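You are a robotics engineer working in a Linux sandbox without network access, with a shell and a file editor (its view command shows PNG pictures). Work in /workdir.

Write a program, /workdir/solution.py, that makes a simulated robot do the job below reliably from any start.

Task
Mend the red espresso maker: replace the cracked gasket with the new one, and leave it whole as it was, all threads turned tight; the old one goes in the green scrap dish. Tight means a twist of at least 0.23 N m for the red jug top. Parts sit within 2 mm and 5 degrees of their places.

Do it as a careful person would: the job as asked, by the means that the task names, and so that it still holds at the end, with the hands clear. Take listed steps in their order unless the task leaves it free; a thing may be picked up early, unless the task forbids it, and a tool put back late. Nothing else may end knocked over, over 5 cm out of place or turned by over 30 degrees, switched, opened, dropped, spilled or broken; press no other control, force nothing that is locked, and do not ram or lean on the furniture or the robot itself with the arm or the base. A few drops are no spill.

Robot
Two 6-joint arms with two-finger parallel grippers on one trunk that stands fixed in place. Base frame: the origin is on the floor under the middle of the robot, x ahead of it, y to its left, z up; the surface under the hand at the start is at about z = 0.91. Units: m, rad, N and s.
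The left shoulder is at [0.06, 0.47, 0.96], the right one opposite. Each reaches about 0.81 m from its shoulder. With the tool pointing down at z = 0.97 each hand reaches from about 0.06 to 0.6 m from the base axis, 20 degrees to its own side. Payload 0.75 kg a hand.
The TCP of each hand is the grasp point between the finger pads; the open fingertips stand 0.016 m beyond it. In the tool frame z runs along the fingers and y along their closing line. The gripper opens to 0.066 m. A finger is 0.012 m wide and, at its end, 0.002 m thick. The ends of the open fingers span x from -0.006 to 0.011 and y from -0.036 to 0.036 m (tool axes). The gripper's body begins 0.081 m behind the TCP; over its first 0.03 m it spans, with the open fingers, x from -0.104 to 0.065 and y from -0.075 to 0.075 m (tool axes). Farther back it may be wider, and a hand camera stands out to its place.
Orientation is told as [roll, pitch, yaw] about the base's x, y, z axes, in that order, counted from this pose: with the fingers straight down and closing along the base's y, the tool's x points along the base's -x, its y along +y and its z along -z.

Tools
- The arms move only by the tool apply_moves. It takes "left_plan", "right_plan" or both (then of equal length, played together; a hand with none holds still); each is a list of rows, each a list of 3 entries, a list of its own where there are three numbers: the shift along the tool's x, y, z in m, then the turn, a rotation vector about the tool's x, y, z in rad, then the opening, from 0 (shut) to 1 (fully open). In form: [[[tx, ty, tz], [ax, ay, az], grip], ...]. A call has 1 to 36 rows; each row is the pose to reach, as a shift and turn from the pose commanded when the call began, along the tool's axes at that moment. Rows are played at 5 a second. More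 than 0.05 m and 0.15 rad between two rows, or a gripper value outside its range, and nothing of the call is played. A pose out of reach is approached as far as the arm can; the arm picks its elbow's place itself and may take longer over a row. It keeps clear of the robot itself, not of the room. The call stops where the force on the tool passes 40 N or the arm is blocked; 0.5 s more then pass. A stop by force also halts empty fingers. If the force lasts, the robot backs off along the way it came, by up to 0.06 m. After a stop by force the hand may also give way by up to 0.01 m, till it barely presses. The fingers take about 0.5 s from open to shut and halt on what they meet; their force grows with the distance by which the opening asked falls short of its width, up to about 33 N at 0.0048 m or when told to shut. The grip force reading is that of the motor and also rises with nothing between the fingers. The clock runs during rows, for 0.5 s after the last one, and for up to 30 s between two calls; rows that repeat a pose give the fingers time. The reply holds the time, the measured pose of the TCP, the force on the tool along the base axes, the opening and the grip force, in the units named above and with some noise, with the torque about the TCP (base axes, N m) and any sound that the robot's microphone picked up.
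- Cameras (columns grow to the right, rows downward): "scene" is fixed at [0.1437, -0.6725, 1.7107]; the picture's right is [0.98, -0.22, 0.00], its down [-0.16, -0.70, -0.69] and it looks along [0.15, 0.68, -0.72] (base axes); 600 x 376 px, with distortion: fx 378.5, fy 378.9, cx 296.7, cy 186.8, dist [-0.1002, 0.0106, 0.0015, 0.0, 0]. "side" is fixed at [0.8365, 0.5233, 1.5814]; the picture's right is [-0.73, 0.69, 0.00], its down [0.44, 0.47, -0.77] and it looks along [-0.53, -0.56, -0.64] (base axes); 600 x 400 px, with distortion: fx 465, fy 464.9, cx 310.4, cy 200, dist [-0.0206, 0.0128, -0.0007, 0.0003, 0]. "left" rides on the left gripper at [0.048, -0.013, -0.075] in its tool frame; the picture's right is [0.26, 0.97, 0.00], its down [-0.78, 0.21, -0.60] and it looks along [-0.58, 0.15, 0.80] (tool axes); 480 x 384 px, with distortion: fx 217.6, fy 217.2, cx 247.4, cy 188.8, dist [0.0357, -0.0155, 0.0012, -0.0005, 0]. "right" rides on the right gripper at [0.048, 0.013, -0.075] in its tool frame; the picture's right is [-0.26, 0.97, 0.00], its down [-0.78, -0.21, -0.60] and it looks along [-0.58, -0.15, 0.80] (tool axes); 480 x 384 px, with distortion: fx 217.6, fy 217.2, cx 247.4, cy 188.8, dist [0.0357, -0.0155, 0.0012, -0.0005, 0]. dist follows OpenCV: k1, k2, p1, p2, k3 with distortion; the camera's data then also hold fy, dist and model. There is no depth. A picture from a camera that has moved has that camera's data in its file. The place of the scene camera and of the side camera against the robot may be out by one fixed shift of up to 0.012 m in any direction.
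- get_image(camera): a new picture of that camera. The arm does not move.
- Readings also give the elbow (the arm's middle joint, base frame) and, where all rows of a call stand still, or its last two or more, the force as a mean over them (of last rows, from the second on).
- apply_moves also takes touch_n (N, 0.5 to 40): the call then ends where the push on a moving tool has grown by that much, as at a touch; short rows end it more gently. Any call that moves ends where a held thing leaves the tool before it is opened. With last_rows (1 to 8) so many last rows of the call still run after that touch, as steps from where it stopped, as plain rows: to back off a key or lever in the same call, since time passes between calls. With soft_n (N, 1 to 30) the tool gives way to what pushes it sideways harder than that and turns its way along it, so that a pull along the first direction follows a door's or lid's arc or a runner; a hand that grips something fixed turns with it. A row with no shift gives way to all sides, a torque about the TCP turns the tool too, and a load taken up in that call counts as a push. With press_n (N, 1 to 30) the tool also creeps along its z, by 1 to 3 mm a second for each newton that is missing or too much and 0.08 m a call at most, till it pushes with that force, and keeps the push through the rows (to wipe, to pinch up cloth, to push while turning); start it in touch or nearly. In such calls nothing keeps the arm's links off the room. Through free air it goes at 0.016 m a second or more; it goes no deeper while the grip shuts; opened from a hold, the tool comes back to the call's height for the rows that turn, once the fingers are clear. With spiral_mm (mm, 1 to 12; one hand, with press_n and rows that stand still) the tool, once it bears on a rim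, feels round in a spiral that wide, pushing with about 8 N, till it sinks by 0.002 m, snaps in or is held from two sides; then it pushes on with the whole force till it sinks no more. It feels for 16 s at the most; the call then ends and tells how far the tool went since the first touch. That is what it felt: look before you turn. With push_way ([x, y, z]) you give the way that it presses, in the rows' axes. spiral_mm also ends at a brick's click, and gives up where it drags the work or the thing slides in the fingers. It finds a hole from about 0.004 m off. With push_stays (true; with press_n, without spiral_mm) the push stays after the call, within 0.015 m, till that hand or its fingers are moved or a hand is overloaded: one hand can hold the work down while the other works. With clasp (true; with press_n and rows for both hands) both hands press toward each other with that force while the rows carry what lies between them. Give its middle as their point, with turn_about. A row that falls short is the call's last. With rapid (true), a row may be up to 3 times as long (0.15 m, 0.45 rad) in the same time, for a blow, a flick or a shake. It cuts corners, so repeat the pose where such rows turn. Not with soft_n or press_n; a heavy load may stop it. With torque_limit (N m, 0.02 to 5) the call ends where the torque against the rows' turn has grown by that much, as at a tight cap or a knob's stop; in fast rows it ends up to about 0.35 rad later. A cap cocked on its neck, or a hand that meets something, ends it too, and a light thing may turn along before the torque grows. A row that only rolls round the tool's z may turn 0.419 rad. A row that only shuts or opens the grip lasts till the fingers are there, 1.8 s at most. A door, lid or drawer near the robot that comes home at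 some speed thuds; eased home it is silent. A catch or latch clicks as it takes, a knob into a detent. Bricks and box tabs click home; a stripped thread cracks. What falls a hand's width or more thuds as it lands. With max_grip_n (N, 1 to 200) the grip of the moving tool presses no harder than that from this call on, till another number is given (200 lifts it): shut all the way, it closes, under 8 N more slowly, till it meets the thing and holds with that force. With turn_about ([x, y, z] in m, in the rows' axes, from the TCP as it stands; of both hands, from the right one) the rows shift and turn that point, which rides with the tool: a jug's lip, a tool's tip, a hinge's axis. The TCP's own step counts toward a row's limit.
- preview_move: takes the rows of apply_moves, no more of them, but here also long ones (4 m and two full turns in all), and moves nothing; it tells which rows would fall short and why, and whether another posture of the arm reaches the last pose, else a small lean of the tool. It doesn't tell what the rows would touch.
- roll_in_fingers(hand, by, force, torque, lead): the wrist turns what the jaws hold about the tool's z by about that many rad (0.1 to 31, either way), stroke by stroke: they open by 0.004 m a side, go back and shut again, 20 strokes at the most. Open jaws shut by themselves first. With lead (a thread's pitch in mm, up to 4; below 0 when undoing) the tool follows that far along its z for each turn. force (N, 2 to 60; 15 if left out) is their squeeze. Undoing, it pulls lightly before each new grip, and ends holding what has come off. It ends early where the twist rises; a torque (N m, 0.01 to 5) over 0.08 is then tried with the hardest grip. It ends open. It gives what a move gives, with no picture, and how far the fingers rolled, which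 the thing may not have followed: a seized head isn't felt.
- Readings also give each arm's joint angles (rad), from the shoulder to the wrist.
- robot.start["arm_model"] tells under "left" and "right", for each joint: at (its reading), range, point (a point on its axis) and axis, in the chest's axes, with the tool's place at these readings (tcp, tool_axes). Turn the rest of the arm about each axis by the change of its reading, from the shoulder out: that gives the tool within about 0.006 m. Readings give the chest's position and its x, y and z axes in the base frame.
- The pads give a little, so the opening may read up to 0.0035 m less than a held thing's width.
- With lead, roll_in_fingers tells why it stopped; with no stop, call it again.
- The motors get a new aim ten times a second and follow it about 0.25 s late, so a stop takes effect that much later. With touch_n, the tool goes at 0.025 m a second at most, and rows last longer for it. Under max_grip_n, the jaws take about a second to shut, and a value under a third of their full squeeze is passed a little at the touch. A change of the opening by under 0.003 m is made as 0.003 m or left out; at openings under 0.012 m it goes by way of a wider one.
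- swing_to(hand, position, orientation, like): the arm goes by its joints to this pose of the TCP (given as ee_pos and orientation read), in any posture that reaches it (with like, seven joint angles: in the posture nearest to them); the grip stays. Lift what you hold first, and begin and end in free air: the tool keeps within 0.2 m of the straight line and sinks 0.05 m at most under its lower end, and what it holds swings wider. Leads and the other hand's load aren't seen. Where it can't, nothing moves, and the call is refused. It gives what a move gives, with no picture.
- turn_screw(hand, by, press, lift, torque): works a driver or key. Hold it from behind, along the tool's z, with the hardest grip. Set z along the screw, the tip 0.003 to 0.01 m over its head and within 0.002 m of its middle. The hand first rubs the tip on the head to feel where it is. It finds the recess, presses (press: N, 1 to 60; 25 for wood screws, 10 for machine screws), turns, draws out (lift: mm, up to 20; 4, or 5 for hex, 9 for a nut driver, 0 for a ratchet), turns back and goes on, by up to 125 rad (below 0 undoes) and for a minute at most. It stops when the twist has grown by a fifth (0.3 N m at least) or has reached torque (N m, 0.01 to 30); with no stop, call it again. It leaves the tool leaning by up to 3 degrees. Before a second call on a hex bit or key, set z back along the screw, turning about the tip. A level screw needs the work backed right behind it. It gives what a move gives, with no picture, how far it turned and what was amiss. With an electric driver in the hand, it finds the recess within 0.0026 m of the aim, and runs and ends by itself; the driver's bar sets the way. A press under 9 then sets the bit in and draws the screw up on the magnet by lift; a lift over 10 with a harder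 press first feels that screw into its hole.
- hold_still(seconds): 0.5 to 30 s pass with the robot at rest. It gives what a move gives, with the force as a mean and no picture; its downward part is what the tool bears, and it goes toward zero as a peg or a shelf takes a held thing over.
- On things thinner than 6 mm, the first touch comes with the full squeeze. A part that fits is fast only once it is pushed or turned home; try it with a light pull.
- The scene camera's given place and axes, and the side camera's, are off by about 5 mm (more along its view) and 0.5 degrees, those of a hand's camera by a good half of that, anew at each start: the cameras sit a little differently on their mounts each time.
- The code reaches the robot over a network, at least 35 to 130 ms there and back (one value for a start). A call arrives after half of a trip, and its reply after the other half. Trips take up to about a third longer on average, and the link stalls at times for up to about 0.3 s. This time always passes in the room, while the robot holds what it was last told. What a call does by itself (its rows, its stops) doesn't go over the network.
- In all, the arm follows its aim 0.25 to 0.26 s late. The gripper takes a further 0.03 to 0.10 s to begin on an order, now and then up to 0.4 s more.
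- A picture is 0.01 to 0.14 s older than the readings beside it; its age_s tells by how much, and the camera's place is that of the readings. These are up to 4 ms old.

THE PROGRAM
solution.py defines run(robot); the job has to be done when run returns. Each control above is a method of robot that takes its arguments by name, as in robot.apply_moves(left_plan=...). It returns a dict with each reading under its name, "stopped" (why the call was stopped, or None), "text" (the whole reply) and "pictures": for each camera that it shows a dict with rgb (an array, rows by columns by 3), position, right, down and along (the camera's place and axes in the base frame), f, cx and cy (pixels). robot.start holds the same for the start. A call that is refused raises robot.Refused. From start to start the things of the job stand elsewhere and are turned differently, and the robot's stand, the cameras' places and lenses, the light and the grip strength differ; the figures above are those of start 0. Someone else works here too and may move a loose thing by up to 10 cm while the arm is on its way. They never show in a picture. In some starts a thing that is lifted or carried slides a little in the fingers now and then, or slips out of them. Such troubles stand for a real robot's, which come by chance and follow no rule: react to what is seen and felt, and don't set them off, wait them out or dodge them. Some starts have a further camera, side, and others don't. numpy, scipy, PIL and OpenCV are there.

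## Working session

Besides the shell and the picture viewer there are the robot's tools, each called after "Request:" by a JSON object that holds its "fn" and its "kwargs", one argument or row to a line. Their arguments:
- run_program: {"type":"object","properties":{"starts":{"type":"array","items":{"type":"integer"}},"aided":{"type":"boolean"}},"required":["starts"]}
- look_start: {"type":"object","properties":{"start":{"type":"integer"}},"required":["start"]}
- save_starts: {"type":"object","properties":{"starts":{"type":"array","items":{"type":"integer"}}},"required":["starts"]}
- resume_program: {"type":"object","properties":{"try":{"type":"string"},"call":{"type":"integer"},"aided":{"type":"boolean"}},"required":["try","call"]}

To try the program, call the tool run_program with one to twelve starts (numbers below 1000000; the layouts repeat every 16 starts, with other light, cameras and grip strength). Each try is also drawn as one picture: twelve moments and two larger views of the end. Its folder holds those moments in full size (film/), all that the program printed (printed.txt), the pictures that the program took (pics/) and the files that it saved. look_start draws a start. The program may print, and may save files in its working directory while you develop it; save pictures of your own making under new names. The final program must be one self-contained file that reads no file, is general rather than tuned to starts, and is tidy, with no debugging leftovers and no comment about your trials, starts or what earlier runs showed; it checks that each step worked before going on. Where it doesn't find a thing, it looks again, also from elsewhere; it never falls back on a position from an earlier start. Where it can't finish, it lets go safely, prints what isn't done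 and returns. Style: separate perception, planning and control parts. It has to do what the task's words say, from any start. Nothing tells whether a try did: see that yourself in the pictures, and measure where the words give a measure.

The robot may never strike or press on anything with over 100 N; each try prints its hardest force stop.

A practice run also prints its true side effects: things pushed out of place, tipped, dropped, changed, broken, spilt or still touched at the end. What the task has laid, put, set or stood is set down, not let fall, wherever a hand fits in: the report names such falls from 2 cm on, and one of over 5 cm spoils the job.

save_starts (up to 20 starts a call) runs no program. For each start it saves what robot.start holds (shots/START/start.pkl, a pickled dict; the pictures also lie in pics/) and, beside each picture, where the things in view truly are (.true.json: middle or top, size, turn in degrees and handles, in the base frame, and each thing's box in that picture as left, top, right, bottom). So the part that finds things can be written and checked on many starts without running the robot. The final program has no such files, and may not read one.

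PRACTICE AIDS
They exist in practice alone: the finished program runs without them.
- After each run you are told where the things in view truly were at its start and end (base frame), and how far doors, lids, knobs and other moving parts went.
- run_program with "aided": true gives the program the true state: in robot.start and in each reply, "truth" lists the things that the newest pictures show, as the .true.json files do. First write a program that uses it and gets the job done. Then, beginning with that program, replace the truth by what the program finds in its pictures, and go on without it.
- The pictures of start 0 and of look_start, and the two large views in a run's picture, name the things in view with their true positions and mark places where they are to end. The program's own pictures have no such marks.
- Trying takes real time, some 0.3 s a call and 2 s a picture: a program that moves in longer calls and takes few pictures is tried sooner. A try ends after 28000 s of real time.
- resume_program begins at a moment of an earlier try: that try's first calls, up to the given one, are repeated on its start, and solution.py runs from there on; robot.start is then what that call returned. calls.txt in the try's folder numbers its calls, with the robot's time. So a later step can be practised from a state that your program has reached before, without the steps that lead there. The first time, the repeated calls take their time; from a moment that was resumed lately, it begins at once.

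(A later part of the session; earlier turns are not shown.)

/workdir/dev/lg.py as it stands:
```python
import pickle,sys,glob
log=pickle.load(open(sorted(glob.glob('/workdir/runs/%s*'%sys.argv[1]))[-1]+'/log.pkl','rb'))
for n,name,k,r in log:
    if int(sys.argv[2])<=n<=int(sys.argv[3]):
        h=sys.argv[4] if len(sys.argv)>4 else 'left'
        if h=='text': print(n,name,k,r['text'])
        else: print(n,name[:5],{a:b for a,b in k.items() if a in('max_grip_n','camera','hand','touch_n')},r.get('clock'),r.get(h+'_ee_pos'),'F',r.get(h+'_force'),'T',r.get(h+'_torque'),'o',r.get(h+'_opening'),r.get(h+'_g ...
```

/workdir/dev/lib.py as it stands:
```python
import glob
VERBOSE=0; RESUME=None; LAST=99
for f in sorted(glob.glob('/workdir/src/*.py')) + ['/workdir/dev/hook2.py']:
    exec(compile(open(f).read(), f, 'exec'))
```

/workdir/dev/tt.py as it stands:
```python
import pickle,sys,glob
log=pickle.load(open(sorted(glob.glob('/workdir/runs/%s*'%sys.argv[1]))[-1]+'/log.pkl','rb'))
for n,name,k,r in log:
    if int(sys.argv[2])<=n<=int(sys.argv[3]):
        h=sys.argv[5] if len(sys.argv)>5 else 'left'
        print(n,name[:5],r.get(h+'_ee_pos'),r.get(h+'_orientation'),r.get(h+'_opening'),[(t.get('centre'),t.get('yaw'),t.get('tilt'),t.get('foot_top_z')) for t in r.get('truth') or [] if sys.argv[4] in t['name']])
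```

```bash
cd /workdir; python3 dev/tt.py 042_start2 20 32 "jug top"; echo; python3 dev/tt.py 042_start2 96 111 "jug top"; echo;  python3 dev/tt.py 042_start2 120 132 "plate"; echo; python3 dev/tt.py 042_start2 236 250 "plate"; echo;  python3 dev/tt.py 042_start2 176 188 "cracked"; echo;  python3 dev/tt.py 042_start2 196 212 "new gasket"; python3 dev/lg.py 042_start2 284 284 text; python3 dev/lg.py 042_start2 319 320 text
```

```text
20 apply [0.3577, 0.1872, 1.0729] [-0.003, -0.028, -0.461] 0.033 [([0.363, 0.201, 1.013], -116.0, 0, [0.959, 1.066])]
21 get_i None None None [([0.363, 0.201, 1.013], -116.0, 0, [0.959, 1.066])]
22 apply [0.3579, 0.1869, 1.0711] [-0.003, -0.03, -0.461] 0.033 [([0.363, 0.201, 1.013], -116.0, 0, [0.959, 1.066])]
23 apply [0.3574, 0.1873, 1.0697] [-0.002, -0.023, -0.466] 0.033 [([0.363, 0.201, 1.013], -116.0, 0, [0.959, 1.066])]
24 apply [0.3574, 0.1871, 1.0699] [-0.004, -0.023, -0.466] 0.0149 [([0.363, 0.201, 1.013], -116.0, 0, [0.959, 1.067])]
25 apply [0.3564, 0.1861, 1.0824] [0.014, -0.011, -1.321] 0.0149 [([0.369, 0.193, 1.025], -165.0, 0, [0.972, 1.079])]
26 get_i None None None [([0.369, 0.193, 1.025], -165.0, 0, [0.972, 1.079])]
27 apply [0.3577, 0.1879, 1.0745] [0.012, -0.004, -1.321] 0.0149 [([0.369, 0.195, 1.017], -165.0, 1, [0.963, 1.072])]
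28 apply [0.3576, 0.1876, 1.0753] [0.01, -0.007, -1.321] 0.0149 [([0.369, 0.195, 1.018], -165.0, 1, [0.964, 1.072])]
29 apply [0.3558, 0.1887, 1.0701] [0.019, -0.016, -1.322] 0.0149 [([0.368, 0.196, 1.013], -165.0, 0, [0.959, 1.067])]
30 get_i None None None [([0.368, 0.196, 1.013], -165.0, 0, [0.959, 1.067])]
31 apply [0.3561, 0.1885, 1.07] [0.021, -0.017, -1.322] 0.033 [([0.368, 0.196, 1.013], -165.0, 0, [0.959, 1.066])]
32 apply [0.3564, 0.1883, 1.0972] [0.021, -0.017, -1.322] 0.033 [([0.368, 0.196, 1.013], -165.0, 0, [0.959, 1.066])]

96 apply [0.3526, 0.188, 1.0737] [0.019, 0.021, -2.962] 0.033 [([0.366, 0.187, 1.017], 158.0, 0, [0.963, 1.07])]
97 apply [0.3527, 0.1879, 1.0738] [0.019, 0.021, -2.962] 0.0149 [([0.366, 0.187, 1.017], 158.0, 0, [0.963, 1.07])]
98 apply [0.3518, 0.1909, 1.076] [-0.023, 0.003, 1.416] 0.0149 [([0.345, 0.185, 1.019], 48.0, 0, [0.965, 1.073])]
99 apply [0.3516, 0.1909, 1.0762] [-0.023, 0.003, 1.419] 0.0149 [([0.345, 0.185, 1.019], 48.0, 0, [0.965, 1.073])]
100 apply [0.3514, 0.1905, 1.0931] [-0.016, -0.002, 1.417] 0.0149 [([0.344, 0.185, 1.036], 48.0, 1, [0.982, 1.09])]
101 get_i None None None [([0.344, 0.185, 1.036], 48.0, 1, [0.982, 1.09])]
102 swing [0.3515, 0.1903, 1.0934] [-0.016, 0.0, 1.417] 0.0149 [([0.345, 0.185, 1.036], 48.0, 1, [0.982, 1.09])]
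103 swing [0.3516, 0.1902, 1.0938] [-0.016, 0.0, 1.417] 0.0149 [([0.345, 0.185, 1.037], 48.0, 1, [0.983, 1.09])]
104 apply [0.3089, 0.1021, 1.0674] [0.005, -0.033, -0.754] 0.0149 [([0.308, 0.119, 1.01], -76.0, 0, [0.956, 1.064])]
105 get_i None None None [([0.308, 0.119, 1.01], -76.0, 0, [0.956, 1.064])]
106 apply [0.3047, 0.1014, 1.0295] [0.007, -0.03, -0.754] 0.0149 [([0.303, 0.118, 0.972], -76.0, 0, [0.918, 1.026])]
107 apply [0.3046, 0.1014, 1.0292] [0.007, -0.03, -0.754] 0.0149 [([0.303, 0.118, 0.972], -76.0, 0, [0.918, 1.026])]
108 apply [0.3047, 0.1019, 1.0211] [0.007, -0.037, -0.756] 0.0149 [([0.303, 0.119, 0.964], -76.0, 0, [0.91, 1.018])]
109 get_i None None None [([0.303, 0.119, 0.964], -76.0, 0, [0.91, 1.018])]
110 apply [0.3045, 0.1024, 1.0212] [0.007, -0.033, -0.756] 0.033 [([0.303, 0.119, 0.963], -76.0, 0, [0.91, 1.017])]
111 apply [0.304, 0.1027, 1.0472] [0.007, -0.031, -0.754] 0.033 [([0.303, 0.119, 0.963], -76.0, 0, [0.91, 1.017])]

120 get_i None None None [([0.352, 0.194, 0.974], -153.0, 0, [0.971, 0.977])]
121 apply [0.3568, 0.1924, 0.9903] [-0.012, 0.105, 0.262] 0.066 [([0.352, 0.194, 0.974], -153.0, 0, [0.971, 0.977])]
122 apply [0.3567, 0.192, 0.9895] [-0.013, 0.108, 0.256] 0.066 [([0.352, 0.194, 0.974], -153.0, 0, [0.971, 0.977])]
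123 apply [0.3566, 0.1922, 0.989] [-0.01, 0.108, 0.248] 0.066 [([0.352, 0.194, 0.974], -153.0, 0, [0.971, 0.977])]
124 apply [0.3569, 0.1924, 0.9894] [-0.012, 0.11, 0.251] 0.0548 [([0.352, 0.194, 0.974], -153.0, 0, [0.971, 0.977])]
125 apply [0.5069, 0.4093, 0.9412] [-0.004, 0.11, 0.773] 0.0548 [([0.502, 0.405, 0.926], -123.0, 1, [0.923, 0.93])]
126 get_i None None None [([0.502, 0.405, 0.926], -123.0, 1, [0.923, 0.93])]
127 apply [0.5073, 0.4098, 0.9372] [-0.014, 0.11, 0.775] 0.0548 [([0.503, 0.406, 0.922], -123.0, 0, [0.919, 0.925])]
128 apply [0.5065, 0.41, 0.9369] [-0.011, 0.113, 0.775] 0.0548 [([0.502, 0.406, 0.922], -123.0, 0, [0.919, 0.925])]
129 apply [0.5077, 0.4112, 0.9306] [-0.007, 0.124, 0.78] 0.0548 [([0.503, 0.407, 0.916], -123.0, 1, [0.913, 0.92])]
130 apply [0.5075, 0.4102, 0.9294] [-0.009, 0.131, 0.78] 0.0548 [([0.503, 0.406, 0.915], -123.0, 1, [0.911, 0.919])]
131 apply [0.5071, 0.4106, 0.9298] [-0.007, 0.131, 0.78] 0.0657 [([0.503, 0.406, 0.913], -123.0, 0, [0.91, 0.915])]
132 apply [0.5078, 0.4111, 0.9577] [-0.005, 0.127, 0.782] 0.0657 [([0.503, 0.406, 0.913], -123.0, 0, [0.91, 0.915])]

236 get_i None None None [([0.436, 0.308, 0.913], -140.0, 0, [0.91, 0.915])]
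237 apply [0.4404, 0.3083, 0.9272] [-0.021, 0.08, 0.508] 0.0657 [([0.436, 0.308, 0.913], -140.0, 0, [0.91, 0.915])]
238 apply [0.4398, 0.3082, 0.9273] [-0.021, 0.084, 0.508] 0.0548 [([0.436, 0.307, 0.913], -140.0, 1, [0.91, 0.916])]
239 apply [0.3588, 0.1918, 1.0065] [-0.021, 0.084, 0.25] 0.0548 [([0.355, 0.194, 0.992], -155.0, 1, [0.989, 0.995])]
240 apply [0.3936, 0.2011, 1.0056] [-0.014, 0.086, 0.246] 0.0548 [([0.39, 0.203, 0.991], -156.0, 0, [0.988, 0.994])]
241 get_i None None None [([0.39, 0.203, 0.991], -156.0, 0, [0.988, 0.994])]
242 apply [0.3598, 0.1918, 1.0056] [-0.026, 0.084, 0.246] 0.0548 [([0.356, 0.194, 0.991], -156.0, 1, [0.988, 0.994])]
243 apply [0.3592, 0.1932, 0.9928] [-0.009, 0.077, 0.248] 0.0548 [([0.356, 0.195, 0.978], -155.0, 0, [0.975, 0.981])]
244 apply [0.3593, 0.1931, 0.9926] [-0.009, 0.077, 0.248] 0.0548 [([0.356, 0.195, 0.978], -155.0, 0, [0.975, 0.981])]
245 get_i None None None [([0.356, 0.195, 0.978], -155.0, 0, [0.975, 0.981])]
246 apply [0.3581, 0.1918, 0.9889] [-0.012, 0.073, 0.249] 0.0548 [([0.354, 0.194, 0.974], -155.0, 0, [0.971, 0.977])]
247 apply [0.3577, 0.1921, 0.9891] [-0.011, 0.073, 0.249] 0.066 [([0.355, 0.192, 0.974], -156.0, 0, [0.971, 0.977])]
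248 apply [0.3578, 0.1922, 1.0148] [-0.012, 0.072, 0.246] 0.066 [([0.355, 0.192, 0.974], -156.0, 0, [0.971, 0.977])]
249 apply [0.3582, 0.1919, 1.015] [-0.015, 0.07, 0.246] 0.066 [([0.355, 0.192, 0.974], -156.0, 0, [0.971, 0.977])]
250 get_i None None None [([0.355, 0.192, 0.974], -156.0, 0, [0.971, 0.977])]

176 apply [0.3391, 0.1865, 0.9999] [-0.279, -0.213, -0.543] 0.0155 [([0.352, 0.205, 0.972], -157.0, 25, [0.956, 0.987])]
177 apply [0.3391, 0.1868, 0.9996] [-0.276, -0.213, -0.546] 0.0155 [([0.352, 0.205, 0.972], -157.0, 25, [0.956, 0.987])]
178 get_i None None None [([0.352, 0.205, 0.972], -157.0, 25, [0.956, 0.987])]
179 apply [0.3401, 0.1862, 0.995] [-0.279, -0.225, -0.546] 0.0155 [([0.352, 0.205, 0.972], -157.0, 25, [0.956, 0.987])]
180 apply [0.3399, 0.1861, 0.9953] [-0.281, -0.225, -0.546] 0.0046 [([0.352, 0.205, 0.972], -157.0, 25, [0.957, 0.987])]
181 apply [0.3602, 0.321, 0.9568] [0.009, 0.096, -0.536] 0.0046 [([0.369, 0.348, 0.942], -155.0, 0, [0.941, 0.944])]
182 get_i None None None [([0.369, 0.348, 0.942], -155.0, 0, [0.941, 0.944])]
183 apply [0.3502, 0.3265, 0.9406] [-0.015, 0.117, -0.532] 0.0046 [([0.358, 0.353, 0.926], -154.0, 2, [0.923, 0.929])]
184 apply [0.3483, 0.3273, 0.9394] [-0.017, 0.133, -0.532] 0.0046 [([0.356, 0.354, 0.925], -154.0, 2, [0.922, 0.928])]
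185 apply [0.3481, 0.3255, 0.9337] [-0.017, 0.143, -0.534] 0.0046 [([0.356, 0.352, 0.919], -154.0, 3, [0.916, 0.923])]
186 apply [0.3483, 0.3254, 0.9339] [-0.018, 0.143, -0.532] 0.0145 [([0.356, 0.352, 0.916], -154.0, 0, [0.914, 0.917])]
187 apply [0.3477, 0.3254, 0.9595] [-0.017, 0.143, -0.534] 0.0145 [([0.356, 0.352, 0.916], -154.0, 0, [0.914, 0.917])]
188 apply [0.3477, 0.3253, 0.9597] [-0.017, 0.143, -0.534] 0.0657 [([0.356, 0.352, 0.916], -154.0, 0, [0.914, 0.917])]

196 apply [0.3846, -0.0156, 0.9548] [0.028, 0.297, 2.871] 0.0152 [([0.386, -0.037, 0.932], -52.0, 0, [0.93, 0.933])]
197 get_i None None None [([0.386, -0.037, 0.932], -52.0, 0, [0.93, 0.933])]
198 apply [0.3841, -0.0152, 0.949] [0.021, 0.286, 2.869] 0.0152 [([0.386, -0.037, 0.932], -52.0, 0, [0.93, 0.933])]
199 apply [0.3841, -0.0148, 0.9478] [0.019, 0.286, 2.869] 0.0152 [([0.386, -0.037, 0.932], -52.0, 0, [0.93, 0.933])]
200 apply [0.3845, -0.0155, 0.9481] [0.023, 0.29, 2.869] 0.0152 [([0.386, -0.037, 0.932], -52.0, 0, [0.93, 0.933])]
201 apply [0.3844, -0.0155, 0.9494] [0.022, 0.288, 2.869] 0.004 [([0.387, -0.037, 0.933], -52.0, 1, [0.931, 0.936])]
202 apply [0.3471, 0.2179, 1.0063] [0.024, 0.284, 3.129] 0.004 [([0.355, 0.196, 0.99], -37.0, 1, [0.987, 0.992])]
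203 get_i None None None [([0.355, 0.196, 0.99], -37.0, 1, [0.987, 0.992])]
204 apply [0.3486, 0.2167, 0.9946] [-0.007, 0.276, 3.116] 0.004 [([0.356, 0.196, 0.978], -37.0, 1, [0.976, 0.98])]
205 apply [0.3482, 0.2169, 0.9925] [-0.007, 0.276, 3.114] 0.004 [([0.356, 0.196, 0.976], -37.0, 1, [0.973, 0.978])]
206 apply [0.3475, 0.2152, 0.9931] [0.003, 0.283, 3.11] 0.004 [([0.355, 0.194, 0.976], -37.0, 0, [0.975, 0.978])]
207 apply [0.3471, 0.2151, 0.9937] [0.007, 0.286, 3.108] 0.004 [([0.355, 0.194, 0.977], -37.0, 0, [0.975, 0.979])]
208 get_i None None None [([0.355, 0.194, 0.977], -37.0, 0, [0.975, 0.979])]
209 apply [0.3467, 0.2155, 0.991] [0.004, 0.244, 3.117] 0.004 [([0.354, 0.194, 0.974], -37.0, 2, [0.971, 0.977])]
210 apply [0.3483, 0.2146, 0.9905] [0.007, 0.251, 3.115] 0.004 [([0.355, 0.193, 0.974], -37.0, 2, [0.971, 0.977])]
211 apply [0.3482, 0.2148, 0.9904] [0.007, 0.251, 3.115] 0.004 [([0.355, 0.193, 0.974], -37.0, 2, [0.971, 0.977])]
212 apply [0.3482, 0.2148, 0.9904] [0.007, 0.251, 3.115] 0.0152 [([0.355, 0.193, 0.971], -37.0, 0, [0.969, 0.973])]
284 apply_moves {} clock: 402.6
left_ee_pos: [0.3063, 0.1117, 1.1]
left_orientation: [0.038, -0.014, -1.895]
left_force: [2.3, -3.7, 2.6]
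left_torque: [0.12, 0.1, 0.0]
left_opening: 0.0
left_grasp_force: 25.4
left_joint angles: [0.974, 0.258, 0.0, 1.094, -0.012, 1.751, -0.925]
left_elbow: [0.1349, 0.3589, 1.2349]
right_ee_pos: [0.2458, -0.4538, 1.1338]
right_orientation: [-0.04, 0.044, 0.136]
right_force: [-0.6, 0.1, -0.4]
right_torque: [0.02, -0.02, -0.04]
right_opening: 0.066
right_grasp_force: 0.0
right_joint angles: [0.129, -0.506, 0.0, 1.801, -0.042, 1.892, -0.023]
right_elbow: [-0.0332, -0.4819, 1.251]
left joints allow a turn about the tool's z of: [2.094, -3.84]
chest position: [-0.0001, 0.0002, 0.9599]
chest axes: [[1.0, 0.0, 0.0], [0.0, 1.0, 0.0], [0.0, 0.0, 1.0]]
stopped in row 5 (left hand): the held thing left the tool; the commanded pose is now the measured one
319 apply_moves {} clock: 444.4
left_ee_pos: [0.3052, 0.1107, 1.0977]
left_orientation: [0.025, -0.012, -1.789]
left_force: [-0.4, 0.1, -1.3]
left_torque: [-0.16, -0.08, -0.01]
left_opening: 0.0
left_grasp_force: 26.2
left_joint angles: [0.976, 0.267, 0.0, 1.089, -0.009, 1.759, -0.815]
left_elbow: [0.1369, 0.357, 1.234]
right_ee_pos: [0.2458, -0.4538, 1.1338]
right_orientation: [-0.04, 0.044, 0.136]
right_force: [-0.3, -0.3, -0.4]
right_torque: [-0.01, -0.01, 0.01]
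right_opening: 0.066
right_grasp_force: 0.0
right_joint angles: [0.129, -0.506, 0.0, 1.801, -0.042, 1.892, -0.021]
right_elbow: [-0.0332, -0.4819, 1.251]
left joints allow a turn about the tool's z of: [2.094, -3.84]
chest position: [-0.0001, 0.0002, 0.9599]
chest axes: [[1.0, 0.0, 0.0], [0.0, 1.0, 0.0], [0.0, 0.0, 1.0]]
stopped in row 6 (left hand): the held thing left the tool; the commanded pose is now the measured one
320 swing_to {'hand': 'left', 'position': [0.30377448136629454, 0.11277237077550889, 1.1087220843510375], 'orientation': [0.04494523911242165, -0.031001261079656617, -1.7888611938053582], 'like': [0.9758864715159308, 0.2457352171379362, 0.0, 1.0837846748371311, -0.009087044613185824, 1.7587234448840177, -0.8150918975056636]} clock: 445.2
left_ee_pos: [0.3057, 0.1112, 1.0978]
left_orientation: [0.024, -0.012, -1.78]
left_force: [0.6, 0.0, -1.4]
left_torque: [-0.12, 0.0, 0.0]
left_opening: 0.0
left_grasp_force: 25.8
left_joint angles: [0.974, 0.267, 0.0, 1.089, -0.009, 1.759, -0.81]
left_elbow: [0.1369, 0.357, 1.234]
right_ee_pos: [0.2458, -0.4538, 1.1338]
right_orientation: [-0.04, 0.044, 0.136]
right_force: [1.0, 0.3, 0.4]
right_torque: [-0.01, 0.01, 0.0]
right_opening: 0.066
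right_grasp_force: 0.0
right_joint angles: [0.129, -0.506, 0.0, 1.801, -0.042, 1.892, -0.021]
right_elbow: [-0.0332, -0.4819, 1.251]
chest position: [-0.0001, 0.0002, 0.9599]
chest axes: [[1.0, 0.0, 0.0], [0.0, 1.0, 0.0], [0.0, 0.0, 1.0]]
```

```bash
cd /workdir; python3 dev/tt.py 042_start1 20 36 "jug top"; python3 dev/tt.py 042_start3 292 308 "jug top"; python3 dev/tt.py 042_start4 279 294 "jug top"; python3 dev/vw.py 042_start1 14 36 0.8 4
```

```text
20 get_i None None None [([0.372, 0.125, 1.013], -35.0, 0, [0.959, 1.066])]
21 apply [0.3785, 0.1125, 1.0665] [-0.039, -0.007, 0.234] 0.0331 [([0.372, 0.125, 1.013], -35.0, 0, [0.959, 1.066])]
22 apply [0.3786, 0.1126, 1.0697] [-0.042, -0.009, 0.234] 0.0331 [([0.372, 0.125, 1.013], -35.0, 0, [0.959, 1.066])]
23 apply [0.3787, 0.1124, 1.0694] [-0.044, -0.009, 0.234] 0.0151 [([0.372, 0.125, 1.013], -35.0, 0, [0.959, 1.067])]
24 apply [0.3803, 0.129, 1.0813] [-0.014, -0.033, -0.866] 0.0151 [([0.384, 0.147, 1.025], -98.0, 1, [0.971, 1.079])]
25 get_i None None None [([0.384, 0.147, 1.025], -98.0, 1, [0.971, 1.079])]
26 apply [0.3796, 0.1307, 1.0775] [-0.012, -0.035, -0.866] 0.0151 [([0.383, 0.149, 1.021], -98.0, 1, [0.967, 1.075])]
27 apply [0.3795, 0.1308, 1.0787] [-0.01, -0.038, -0.864] 0.0151 [([0.384, 0.149, 1.022], -98.0, 0, [0.968, 1.076])]
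28 apply [0.3788, 0.1317, 1.0696] [-0.01, -0.038, -0.864] 0.0151 [([0.383, 0.149, 1.013], -98.0, 0, [0.959, 1.067])]
29 get_i None None None [([0.383, 0.149, 1.013], -98.0, 0, [0.959, 1.067])]
30 apply [0.3788, 0.1139, 1.0806] [-0.028, -0.009, 0.234] 0.0151 [([0.372, 0.127, 1.025], -35.0, 1, [0.97, 1.079])]
31 apply [0.3784, 0.1143, 1.0727] [-0.032, -0.011, 0.234] 0.0151 [([0.372, 0.127, 1.016], -35.0, 1, [0.962, 1.07])]
32 apply [0.3794, 0.1136, 1.0751] [-0.04, -0.014, 0.236] 0.0151 [([0.373, 0.126, 1.019], -35.0, 0, [0.965, 1.073])]
33 apply [0.3786, 0.1155, 1.0696] [-0.051, -0.021, 0.236] 0.0151 [([0.372, 0.128, 1.013], -35.0, 0, [0.959, 1.067])]
34 get_i None None None [([0.372, 0.128, 1.013], -35.0, 0, [0.959, 1.067])]
35 apply [0.3781, 0.1152, 1.0696] [-0.052, -0.018, 0.236] 0.0331 [([0.372, 0.127, 1.013], -35.0, 0, [0.959, 1.066])]
36 apply [0.3775, 0.1156, 1.0967] [-0.051, -0.015, 0.235] 0.0331 [([0.372, 0.127, 1.013], -35.0, 0, [0.959, 1.066])]
292 apply [0.3274, 0.2404, 1.0202] [0.002, 0.024, -0.806] 0.0329 [([0.316, 0.244, 0.963], -31.0, 0, [0.91, 1.017])]
293 apply [0.3272, 0.2406, 1.0203] [0.002, 0.026, -0.807] 0.0149 [([0.316, 0.244, 0.964], -31.0, 0, [0.91, 1.017])]
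294 apply [0.418, 0.1672, 1.0962] [0.021, -0.016, 1.651] 0.0149 [([0.42, 0.154, 1.04], 109.0, 0, [0.986, 1.094])]
295 apply [0.4239, 0.1628, 1.0965] [0.016, -0.019, 1.799] 0.0149 [([0.428, 0.15, 1.04], 118.0, 0, [0.986, 1.094])]
296 get_i None None None [([0.428, 0.15, 1.04], 118.0, 0, [0.986, 1.094])]
297 apply [0.4244, 0.1623, 1.0894] [0.014, -0.014, 1.8] 0.0149 [([0.429, 0.149, 1.033], 118.0, 0, [0.979, 1.087])]
298 apply [0.4246, 0.1631, 1.0871] [0.018, -0.019, 1.799] 0.0149 [([0.429, 0.15, 1.031], 118.0, 0, [0.977, 1.085])]
299 apply [0.4252, 0.1612, 1.0895] [0.009, -0.011, 1.794] 0.0149 [([0.43, 0.148, 1.033], 118.0, 0, [0.98, 1.087])]
300 get_i None None None [([0.43, 0.148, 1.033], 118.0, 0, [0.98, 1.087])]
301 apply [0.425, 0.1614, 1.0892] [0.011, -0.01, 1.799] 0.0149 [([0.429, 0.148, 1.033], 118.0, 0, [0.979, 1.087])]
302 apply [0.4255, 0.1618, 1.0885] [0.007, -0.012, 1.796] 0.0149 [([0.43, 0.149, 1.032], 118.0, 0, [0.979, 1.086])]
303 apply [0.4254, 0.1614, 1.0898] [0.007, -0.009, 1.801] 0.0149 [([0.43, 0.148, 1.033], 118.0, 0, [0.98, 1.087])]
304 apply [0.4253, 0.162, 1.0911] [0.005, -0.009, 1.796] 0.0149 [([0.43, 0.149, 1.035], 118.0, 0, [0.981, 1.089])]
305 apply [0.4243, 0.1614, 1.0909] [0.01, -0.007, 1.799] 0.0149 [([0.429, 0.148, 1.034], 118.0, 0, [0.98, 1.088])]
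306 apply [0.4238, 0.162, 1.0755] [0.005, 0.0, 1.8] 0.0149 [([0.429, 0.149, 1.019], 118.0, 0, [0.965, 1.073])]
307 get_i None None None [([0.429, 0.149, 1.019], 118.0, 0, [0.965, 1.073])]
308 apply [0.424, 0.1626, 1.0757] [0.001, -0.001, 1.798] 0.0329 [([0.429, 0.148, 1.019], 118.0, 0, [0.965, 1.072])]
279 apply [0.3229, 0.1109, 1.017] [-0.018, 0.06, -2.132] 0.0327 [([0.314, 0.118, 0.963], -78.0, 0, [0.91, 1.017])]
280 apply [0.3228, 0.1111, 1.0171] [-0.018, 0.06, -2.132] 0.0152 [([0.315, 0.118, 0.964], -78.0, 1, [0.91, 1.018])]
281 apply [0.3452, 0.1984, 1.0948] [0.063, 0.004, -0.04] 0.0152 [([0.332, 0.187, 1.041], 42.0, 0, [0.987, 1.095])]
282 apply [0.3486, 0.2145, 1.0945] [0.058, -0.018, 0.319] 0.0152 [([0.339, 0.2, 1.04], 63.0, 0, [0.987, 1.094])]
283 get_i None None None [([0.339, 0.2, 1.04], 63.0, 0, [0.987, 1.094])]
284 apply [0.3471, 0.2122, 1.0857] [0.059, -0.017, 0.319] 0.0152 [([0.337, 0.198, 1.032], 63.0, 0, [0.978, 1.085])]
285 apply [0.3468, 0.2124, 1.0856] [0.061, -0.016, 0.32] 0.0152 [([0.337, 0.198, 1.031], 63.0, 0, [0.978, 1.085])]
286 get_i None None None [([0.337, 0.198, 1.031], 63.0, 0, [0.978, 1.085])]
287 apply [0.3473, 0.2117, 1.0874] [0.056, -0.019, 0.316] 0.0152 [([0.338, 0.197, 1.033], 63.0, 0, [0.979, 1.087])]
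288 apply [0.3499, 0.2119, 1.0897] [0.049, -0.025, 0.317] 0.0152 [([0.34, 0.197, 1.035], 63.0, 1, [0.981, 1.09])]
289 apply [0.3476, 0.2115, 1.0864] [0.063, -0.014, 0.316] 0.0152 [([0.338, 0.197, 1.032], 62.0, 0, [0.978, 1.085])]
290 apply [0.3485, 0.2107, 1.0876] [0.054, -0.021, 0.316] 0.0152 [([0.339, 0.196, 1.033], 62.0, 1, [0.979, 1.087])]
291 apply [0.3476, 0.2118, 1.0887] [0.056, -0.021, 0.317] 0.0152 [([0.338, 0.197, 1.034], 63.0, 1, [0.98, 1.088])]
292 apply [0.3479, 0.2123, 1.0736] [0.052, -0.022, 0.314] 0.0152 [([0.338, 0.198, 1.019], 63.0, 0, [0.965, 1.072])]
293 get_i None None None [([0.338, 0.198, 1.019], 63.0, 0, [0.965, 1.072])]
294 apply [0.3476, 0.2125, 1.0732] [0.054, -0.023, 0.314] 0.0331 [([0.338, 0.198, 1.019], 63.0, 0, [0.965, 1.072])]
```

View /workdir/pics/m.png

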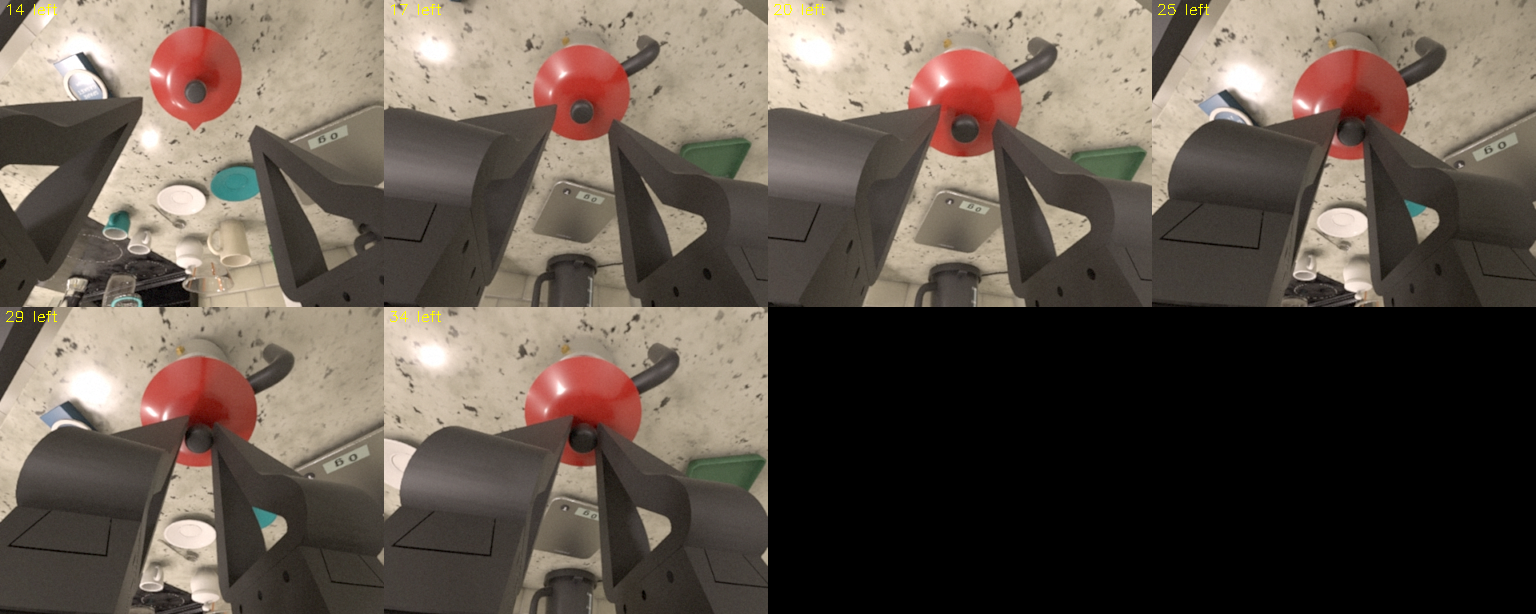

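```bash
cd /workdir; python3 dev/tt.py 037_start0 280 290 "jug top" | tail -5;  python3 dev/tt.py 037_start0 280 290 "boiler" | tail -2; python3 dev/tt.py 042_start3 305 340 "boiler" | awk 'NR%3==0' | cut -c1-150; python3 dev/tt.py 042_start4 292 330 "boiler" | awk 'NR%3==0'| cut -c1-150; cat src/c_things.py | sed -n 1,215p
```

```text
286 apply [0.3745, 0.1247, 1.1059] [0.082, 0.068, 1.66] 0.0332 [([0.372, 0.109, 1.019], 68.0, 0, [0.966, 1.073])]
287 get_i None None None [([0.372, 0.109, 1.019], 68.0, 0, [0.966, 1.073])]
288 swing [0.3756, 0.1252, 1.1038] [0.08, 0.063, 1.517] 0.0332 [([0.372, 0.109, 1.019], 68.0, 0, [0.966, 1.073])]
289 get_i None None None [([0.372, 0.109, 1.019], 68.0, 0, [0.966, 1.073])]
290 apply [0.3738, 0.125, 1.0837] [0.073, 0.08, 1.494] 0.0332 [([0.372, 0.109, 1.019], 68.0, 0, [0.966, 1.073])]
289 get_i None None None [([0.376, 0.12, 0.939], -145.0, 0, [0.91, 0.968])]
290 apply [0.3738, 0.125, 1.0837] [0.073, 0.08, 1.494] 0.0332 [([0.376, 0.12, 0.939], -145.0, 0, [0.91, 0.968])]
307 get_i None None None [([0.423, 0.159, 0.939], -97.0, 0, [0.91, 0.969])]
310 apply [0.4236, 0.1631, 1.1013] [0.007, -0.007, 1.798] 0.0661 [([0.423, 0.158, 0.939], -97.0, 0, [0.91, 0.968])]
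313 apply [0.4249, 0.162, 1.1025] [0.014, -0.023, 1.593] 0.0329 [([0.423, 0.158, 0.939], -97.0, 0, [0.91, 0.968])]
316 apply [0.4246, 0.1612, 1.0814] [0.014, -0.018, 1.599] 0.0329 [([0.423, 0.158, 0.939], -97.0, 0, [0.91, 0.968])]
319 apply [0.425, 0.1612, 1.0755] [0.016, -0.019, 1.598] 0.0151 [([0.423, 0.158, 0.939], -97.0, 0, [0.91, 0.968])]
322 apply [0.4237, 0.1638, 1.0992] [-0.026, -0.017, -2.969] 0.0331 [([0.423, 0.159, 0.939], -101.0, 0, [0.91, 0.968])]
325 swing [0.4231, 0.1631, 1.0983] [0.021, -0.023, 1.594] 0.0331 [([0.423, 0.159, 0.939], -101.0, 0, [0.91, 0.968])]
328 apply [0.4238, 0.1616, 1.077] [0.016, -0.009, 1.593] 0.0331 [([0.423, 0.159, 0.939], -101.0, 0, [0.91, 0.968])]
331 apply [0.424, 0.1627, 1.0729] [0.017, -0.018, 1.593] 0.0149 [([0.423, 0.16, 0.939], -101.0, 0, [0.91, 0.968])]
334 apply [0.4232, 0.1649, 1.0955] [-0.032, -0.021, -2.97] 0.0329 [([0.422, 0.161, 0.939], -109.0, 0, [0.91, 0.968])]
337 swing [0.3899, 0.1651, 1.1032] [0.014, 0.014, -0.073] 0.0329 [([0.422, 0.161, 0.939], -109.0, 0, [0.91, 0.968])]
340 get_i None None None [([0.422, 0.161, 0.939], -109.0, 0, [0.91, 0.968])]
294 apply [0.3476, 0.2125, 1.0732] [0.054, -0.023, 0.314] 0.0331 [([0.343, 0.208, 0.939], -151.0, 0, [0.91, 0.968])]
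297 get_i None None None [([0.343, 0.208, 0.939], -151.0, 0, [0.91, 0.968])]
300 swing [0.3469, 0.2136, 1.1009] [0.004, -0.063, 1.562] 0.0661 [([0.343, 0.208, 0.939], -151.0, 0, [0.91, 0.968])]
303 apply [0.347, 0.2121, 1.0785] [-0.001, -0.05, 1.545] 0.0331 [([0.343, 0.208, 0.939], -151.0, 0, [0.91, 0.968])]
306 apply [0.3475, 0.2119, 1.0742] [-0.003, -0.05, 1.545] 0.0331 [([0.343, 0.208, 0.939], -151.0, 0, [0.91, 0.968])]
309 apply [0.3459, 0.2117, 1.0703] [-0.051, 0.009, -3.023] 0.0331 [([0.342, 0.207, 0.939], -155.0, 0, [0.91, 0.968])]
312 swing [0.3025, 0.2554, 1.1371] [-0.002, -0.056, 1.555] 0.0331 [([0.342, 0.207, 0.939], -155.0, 0, [0.91, 0.968])]
315 apply [0.3448, 0.2119, 1.0762] [0.0, -0.056, 1.586] 0.0331 [([0.342, 0.207, 0.939], -155.0, 0, [0.91, 0.968])]
318 apply [0.3454, 0.2118, 1.0718] [-0.002, -0.054, 1.578] 0.0331 [([0.342, 0.207, 0.939], -155.0, 0, [0.91, 0.968])]
321 apply [0.3461, 0.2114, 1.0706] [-0.005, -0.056, 1.585] 0.0331 [([0.342, 0.207, 0.939], -155.0, 0, [0.91, 0.968])]
324 apply [0.3443, 0.2124, 1.0665] [-0.058, 0.005, -2.988] 0.0331 [([0.34, 0.208, 0.939], -158.0, 0, [0.91, 0.968])]
327 swing [0.3284, 0.2408, 1.1011] [0.028, 0.05, -1.023] 0.0331 [([0.34, 0.208, 0.939], -158.0, 0, [0.91, 0.968])]
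330 get_i None None None [([0.34, 0.208, 0.939], -158.0, 0, [0.91, 0.968])]
# ----------------------------------------------------------------------------
# Perception: the things of the job
# ----------------------------------------------------------------------------

# The espresso maker's measures. The jug's frame lies where the boiler's foot is while the two are screwed together,
# with x toward the handle.
RED_PROFILE = [(0.0293 + 0.0077 * share, 0.0705 + 0.0605 * share) for share in np.linspace(0, 1, 13)] + [
    (0.0260, 0.1358), (0.0150, 0.1398)]
LID_HEIGHT, LID_RADIUS = 0.131, 0.037
KNOB_HEIGHT, KNOB_RADIUS = 0.1525, 0.008
HANDLE_LINE = np.array([[0.044, 0, 0.122], [0.050, 0, 0.122], [0.056, 0, 0.120], [0.061, 0, 0.115],
                        [0.063, 0, 0.108], [0.063, 0, 0.100], [0.063, 0, 0.092], [0.063, 0, 0.084]])
SPOUT_LINE = np.array([[-0.039, 0, 0.128], [-0.042, 0, 0.128], [-0.044, 0, 0.129], [-0.039, 0, 0.123]])


def purity(view, channel, least_light=0.0):
    """By how much one of red, green and blue outweighs the two others."""
    colour = view.colour
    return (colour[..., channel] - np.delete(colour, channel, 2).max(2)) / (colour.sum(2).clip(least_light) + 0.25)


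def redness(view):
    return purity(view, 0)


def pixels_of(mask):
    return np.argwhere(mask)[:, ::-1].astype(float)


def in_work_area(place):
    return 0.2 < place[0] < 0.72 and -0.5 < place[1] < 0.62


def silhouette(view, pose, profile):
    """Outline of a convex turned shape: its points in the shape's frame, their pixels and outward normals."""
    points = np.vstack([circle(radius, height, 96) for radius, height in profile])
    local = view.pose.inward(pose.outward(points))
    if local[:, 2].min() < 0.01:
        return points[:0], np.zeros((0, 2)), np.zeros((0, 2))
    flat = (local[:, :2] / local[:, 2:] * 200).astype(np.float32)
    corners = points[cv2.convexHull(flat, returnPoints=False).ravel()]
    corners = np.vstack([corners, corners[:1]])
    way = np.r_[0, np.cumsum(np.linalg.norm(np.diff(view.project(pose.outward(corners)), axis=0), axis=1))]
    marks = np.linspace(0, way[-1], 110, endpoint=False)
    points = np.stack([np.interp(marks, way, corners[:, k]) for k in range(3)], 1)
    pixels = view.project(pose.outward(points))
    along = unit(np.roll(pixels, -1, 0) - np.roll(pixels, 1, 0))
    normals = np.c_[along[:, 1], -along[:, 0]]
    return points, pixels, normals * np.sign(((pixels - pixels.mean(0)) * normals).sum())


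def fit_edges(view, guess, spread, find_edges, reaches, free_size=False, pivot=None):
    """Fits a thing's pose to edges. find_edges(view, pose, size, reach) gives model points, the pixels where their
    edges were found, the edges' normals and how many were sought. Gives pose, size and the share that fits."""
    spread = np.r_[np.maximum(spread, 1e-6), 0.03 if free_size else 1e-6]
    step, share = np.zeros(7), 0.0

    def moved(step):
        return guess.swung(guess.p if pivot is None else pivot, step[3:6]).shifted(step[:3])

    for reach in reaches:
        points, pixels, normals, sought = find_edges(view, moved(step), 1 + step[6], reach)
        if len(points) < 12:
            return guess, 1.0, 0.0

        def misfit(scaled):
            shown = view.project(moved(scaled * spread).outward(points * (1 + scaled[6] * spread[6])))
            return np.r_[((shown - pixels) * normals).sum(1) / 0.6, scaled]

        def loss(squares):
            width = np.r_[np.full(len(points), max(1.0, reach / 3) ** 2), np.full(7, 1e6)]
            damping = 1 / (1 + squares / width)
            return np.array([-width * np.log(damping), damping, -damping ** 2 / width])

        fit = least_squares(misfit, step / spread, loss=loss, max_nfev=20)
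        step, share = fit.x * spread, (np.abs(fit.fun[:-7]) < 2.0).sum() / sought
    return moved(step), 1 + step[6], float(share)


def jug_edges(view, pose, size, reach):
    points, pixels, normals = silhouette(view, pose, np.array(RED_PROFILE) * size)
    if not len(points):
        return points, pixels, normals, 0
    image = purity(view, 0, 1.3)
    if reach > 5:
        image = 2 * np.clip(image - 0.02, 0, 0.1)
    hidden = (view.sample(finger_mask(view), pose.outward(points)) > 0) | (points[:, 2] < 0.076)
    offset, fall, inner, outer = strongest_fall(image, pixels, normals, reach, 1.5)
    pixels = pixels + offset[:, None] * normals
    sought = view.inside(pixels, 3) & ~hidden
    good = sought & (fall > 0.05) & (outer < 0.6 * inner)
    return points[good] / size, pixels[good], 0.6 * normals[good], max(int(sought.sum()), 40)


def spot_jug(view, lift=0.0):
    """Rough place of the upright jug from the red patch in one picture, or None."""
    mask = cv2.morphologyEx((redness(view) > 0.17).astype(np.uint8), cv2.MORPH_CLOSE, disc(2))
    for blob in blobs(mask, 40)[:3]:
        middle = pixels_of(blob).mean(0)
        if view.rays(middle)[2] * (COUNTER + 0.108 + lift - view.pose.p[2]) <= 0:
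            continue
        place = view.at_height(middle, 0.108 + lift)
        if in_work_area(place):
            pose = upright(place[0], place[1], lift)
            outline = silhouette(view, pose, RED_PROFILE)[1]
            if len(outline) and 0.25 < blob.sum() / cv2.contourArea(outline.astype(np.float32)) < 1.8:
                return pose
    return None


def handle_yaw(view, pose):
    """The turn of the jug about its own axis that best puts its handle on a dark band and its spout on red."""
    angles = np.radians(np.arange(0, 360, 2.0))
    score = 0.15 * (np.cos(angles) > 0.99)
    across = np.array([[0, -0.003, 0], [0, 0, 0], [0, 0.003, 0]])
    handle = (HANDLE_LINE[:, None] + across).reshape(-1, 3)
    body = np.zeros(view.light.shape, np.uint8)
    cv2.fillConvexPoly(body, silhouette(view, pose, RED_PROFILE)[1].round().astype(np.int32), 1)
    red = np.clip(redness(view) / 0.2, 0, 1)
    dark = np.clip((0.65 - view.colour.max(2)) / 0.3, 0, 1) * (1 - red)
    distance = norm(pose.outward([0, 0, 0.11]) - view.pose.p)
    broad = cv2.morphologyEx(dark, cv2.MORPH_OPEN, disc(math.ceil(0.011 * view.focal[0] / distance)))
    signs = ((handle, dark - 0.5 - 0.5 * broad, False), (SPOUT_LINE, 0.6 * (red - 0.5), True))
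    fingers = finger_mask(view)
    for k, angle in enumerate(angles):
        for line, image, like_body in signs:
            points = pose.spun(angle).outward(line)
            behind = np.linalg.norm(points - view.pose.p, axis=1) > distance
            hidden = (view.sample(fingers, points) > 0) | (view.sample(body, points) > 0) & (behind | like_body)
            score[k] += (view.sample(image, points) * (view.shows(points) & ~hidden)).mean()
    score = np.convolve(np.r_[score[-2:], score, score[:2]], np.ones(5) / 5, "valid")
    return pose.spun(angles[score.argmax()])


def find_jug(view, guess):
    """The upright jug at about the height of the guess: near it, or else wherever the view shows it. None if it isn't seen."""
    for rough in filter(None, (guess, spot_jug(view, guess.height if guess else 0.0))):
        jug, _, share = fit_edges(view, Pose(rough.p, (guess or rough).R), [0.01, 0.01, 0.002, 0, 0, 0], jug_edges,
                                  (25, 15, 8, 4, 3))
        if share > 0.6:
            return handle_yaw(view, jug)
    return None


def finger_mask(view):
    """Where a hand's own fingers may stand in its picture."""
    mask = np.zeros(view.light.shape, np.uint8)
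    if view.camera in HANDS:
        corners = np.array([[0.0105, 0.0, 0.018], [-0.0015, -0.0005, 0.017], [-0.0285, 0.007, -0.060],
                            [0.0175, 0.0165, -0.018], [0.0245, 0.001, -0.035], [0.0245, 0.030, -0.035],
                            [0.0245, 0.003, -0.060], [0.0245, 0.030, -0.060]])
        for side in (-1, 1):
            local = view.mount.inward((corners + [0, view.opening / 2, 0]) * [1, side, 1])
            flat = local[:, :2] / np.maximum(local[:, 2:], 0.005) * view.focal + view.centre
            cv2.fillConvexPoly(mask, cv2.convexHull(flat.round().astype(np.int32)), 1)
        mask = cv2.dilate(mask, disc(2))
    return mask


# The filter plate and the funnel's floor have rings of holes. The plate's frame lies in its perforated floor.
HOLES = np.vstack([circle(ring, 0.0, 6 * ring) for ring in range(1, 6)])
PLATE_SPACING, FUNNEL_SPACING = 0.00383, 0.00362
FUNNEL_FLOOR, LIP_HEIGHT, LIP_RADIUS = 0.036, 0.061, 0.021


def plane_view(view, image, pose, half, step):
    """The image as it would look on the xy plane of a pose; rows run along its y."""
    x, y = np.meshgrid(*[np.arange(-round(half / step), round(half / step) + 1) * step] * 2)
    points = pose.outward(np.stack([x, y, np.zeros_like(x)], -1))
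    pixels = view.project(points).astype(np.float32)
    flat = cv2.remap(image, pixels[..., 0], pixels[..., 1], cv2.INTER_CUBIC, borderMode=cv2.BORDER_REPLICATE)
    return flat, view.shows(points) & (cv2.remap(finger_mask(view), pixels[..., 0], pixels[..., 1], 0) == 0)


def hole_pattern(view, pose, half, step):
    grey, valid = plane_view(view, np.log(view.rgb.mean(2).astype(np.float32) + 0.1 * view.level), pose, half, step)
    dark = cv2.GaussianBlur(grey, (0, 0), 0.0013 / step) - cv2.GaussianBlur(grey, (0, 0), 0.0004 / step)
    return np.clip(dark, -0.05, 0.12) * valid, valid


def spot_holes(view, guess, reach, spacing, sizes):
    """The rough pose of the rings of holes, in about the plane of the guess, and how well they match there."""
    step = 0.0005
    pattern = hole_pattern(view, guess, reach + 0.022, step)[0]
    energy = np.sqrt(cv2.blur(pattern ** 2, (70, 70))[44:-44, 44:-44].clip(0) + 0.01 ** 2) * 70
    best = (guess, 0.0)
    for size in sizes:
        for yaw in np.radians(np.arange(0, 60, 4.0)):
            stencil = np.zeros((89, 89), np.float32)
            for hole in HOLES @ turn(UP * yaw).T * spacing * size / step + 44:
                cv2.circle(stencil, (int(hole[0] * 16), int(hole[1] * 16)), 14, 1.0, -1, cv2.LINE_8, 4)
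            stencil = cv2.GaussianBlur(stencil, (0, 0), 1.0) - cv2.GaussianBlur(stencil, (0, 0), 2.6)
            _, score, _, corner = cv2.minMaxLoc(cv2.matchTemplate(pattern, stencil / norm(stencil), cv2.TM_CCORR) / energy)
            if score > best[1]:
                place = guess.outward(np.r_[(np.array(corner) + 44 - len(pattern) // 2) * step, 0])
                best = (Pose(view.pose.p + (place - view.pose.p) / size, guess.R @ turn(UP * yaw)), score)
    return best


def hole_edges(view, pose, holes, least):
    """Where the holes are seen, each given twice: for its column and for its row."""
    step = 0.00025
    pattern, valid = hole_pattern(view, pose, 0.024, step)
    places = holes[:, :2]
    window = np.stack(np.mgrid[-6:7, -6:7], -1).reshape(-1, 2) * step
    window = window[np.linalg.norm(window, axis=1) < 0.0016]
    sought = map_coordinates(valid.astype(np.uint8), places.T[::-1] / step + len(pattern) // 2, order=0) > 0
    for _ in range(3):
        around = (places[:, None] + window) / step + len(pattern) // 2
        weight = np.maximum(map_coordinates(pattern, [around[..., 1], around[..., 0]], order=1), 0) ** 2
        places = places + weight @ window / (weight.sum(1, keepdims=True) + 1e-9)
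    good = sought & (weight.max(1) > 0.015 ** 2)
    pixels = view.project(pose.outward(np.c_[places, np.zeros(len(places))][good]))
    return (np.repeat(holes[good], 2, 0), np.repeat(pixels, 2, 0), np.tile(2 * np.eye(2), (good.sum(), 1)),
            2 * max(int(sought.sum()), least))
```

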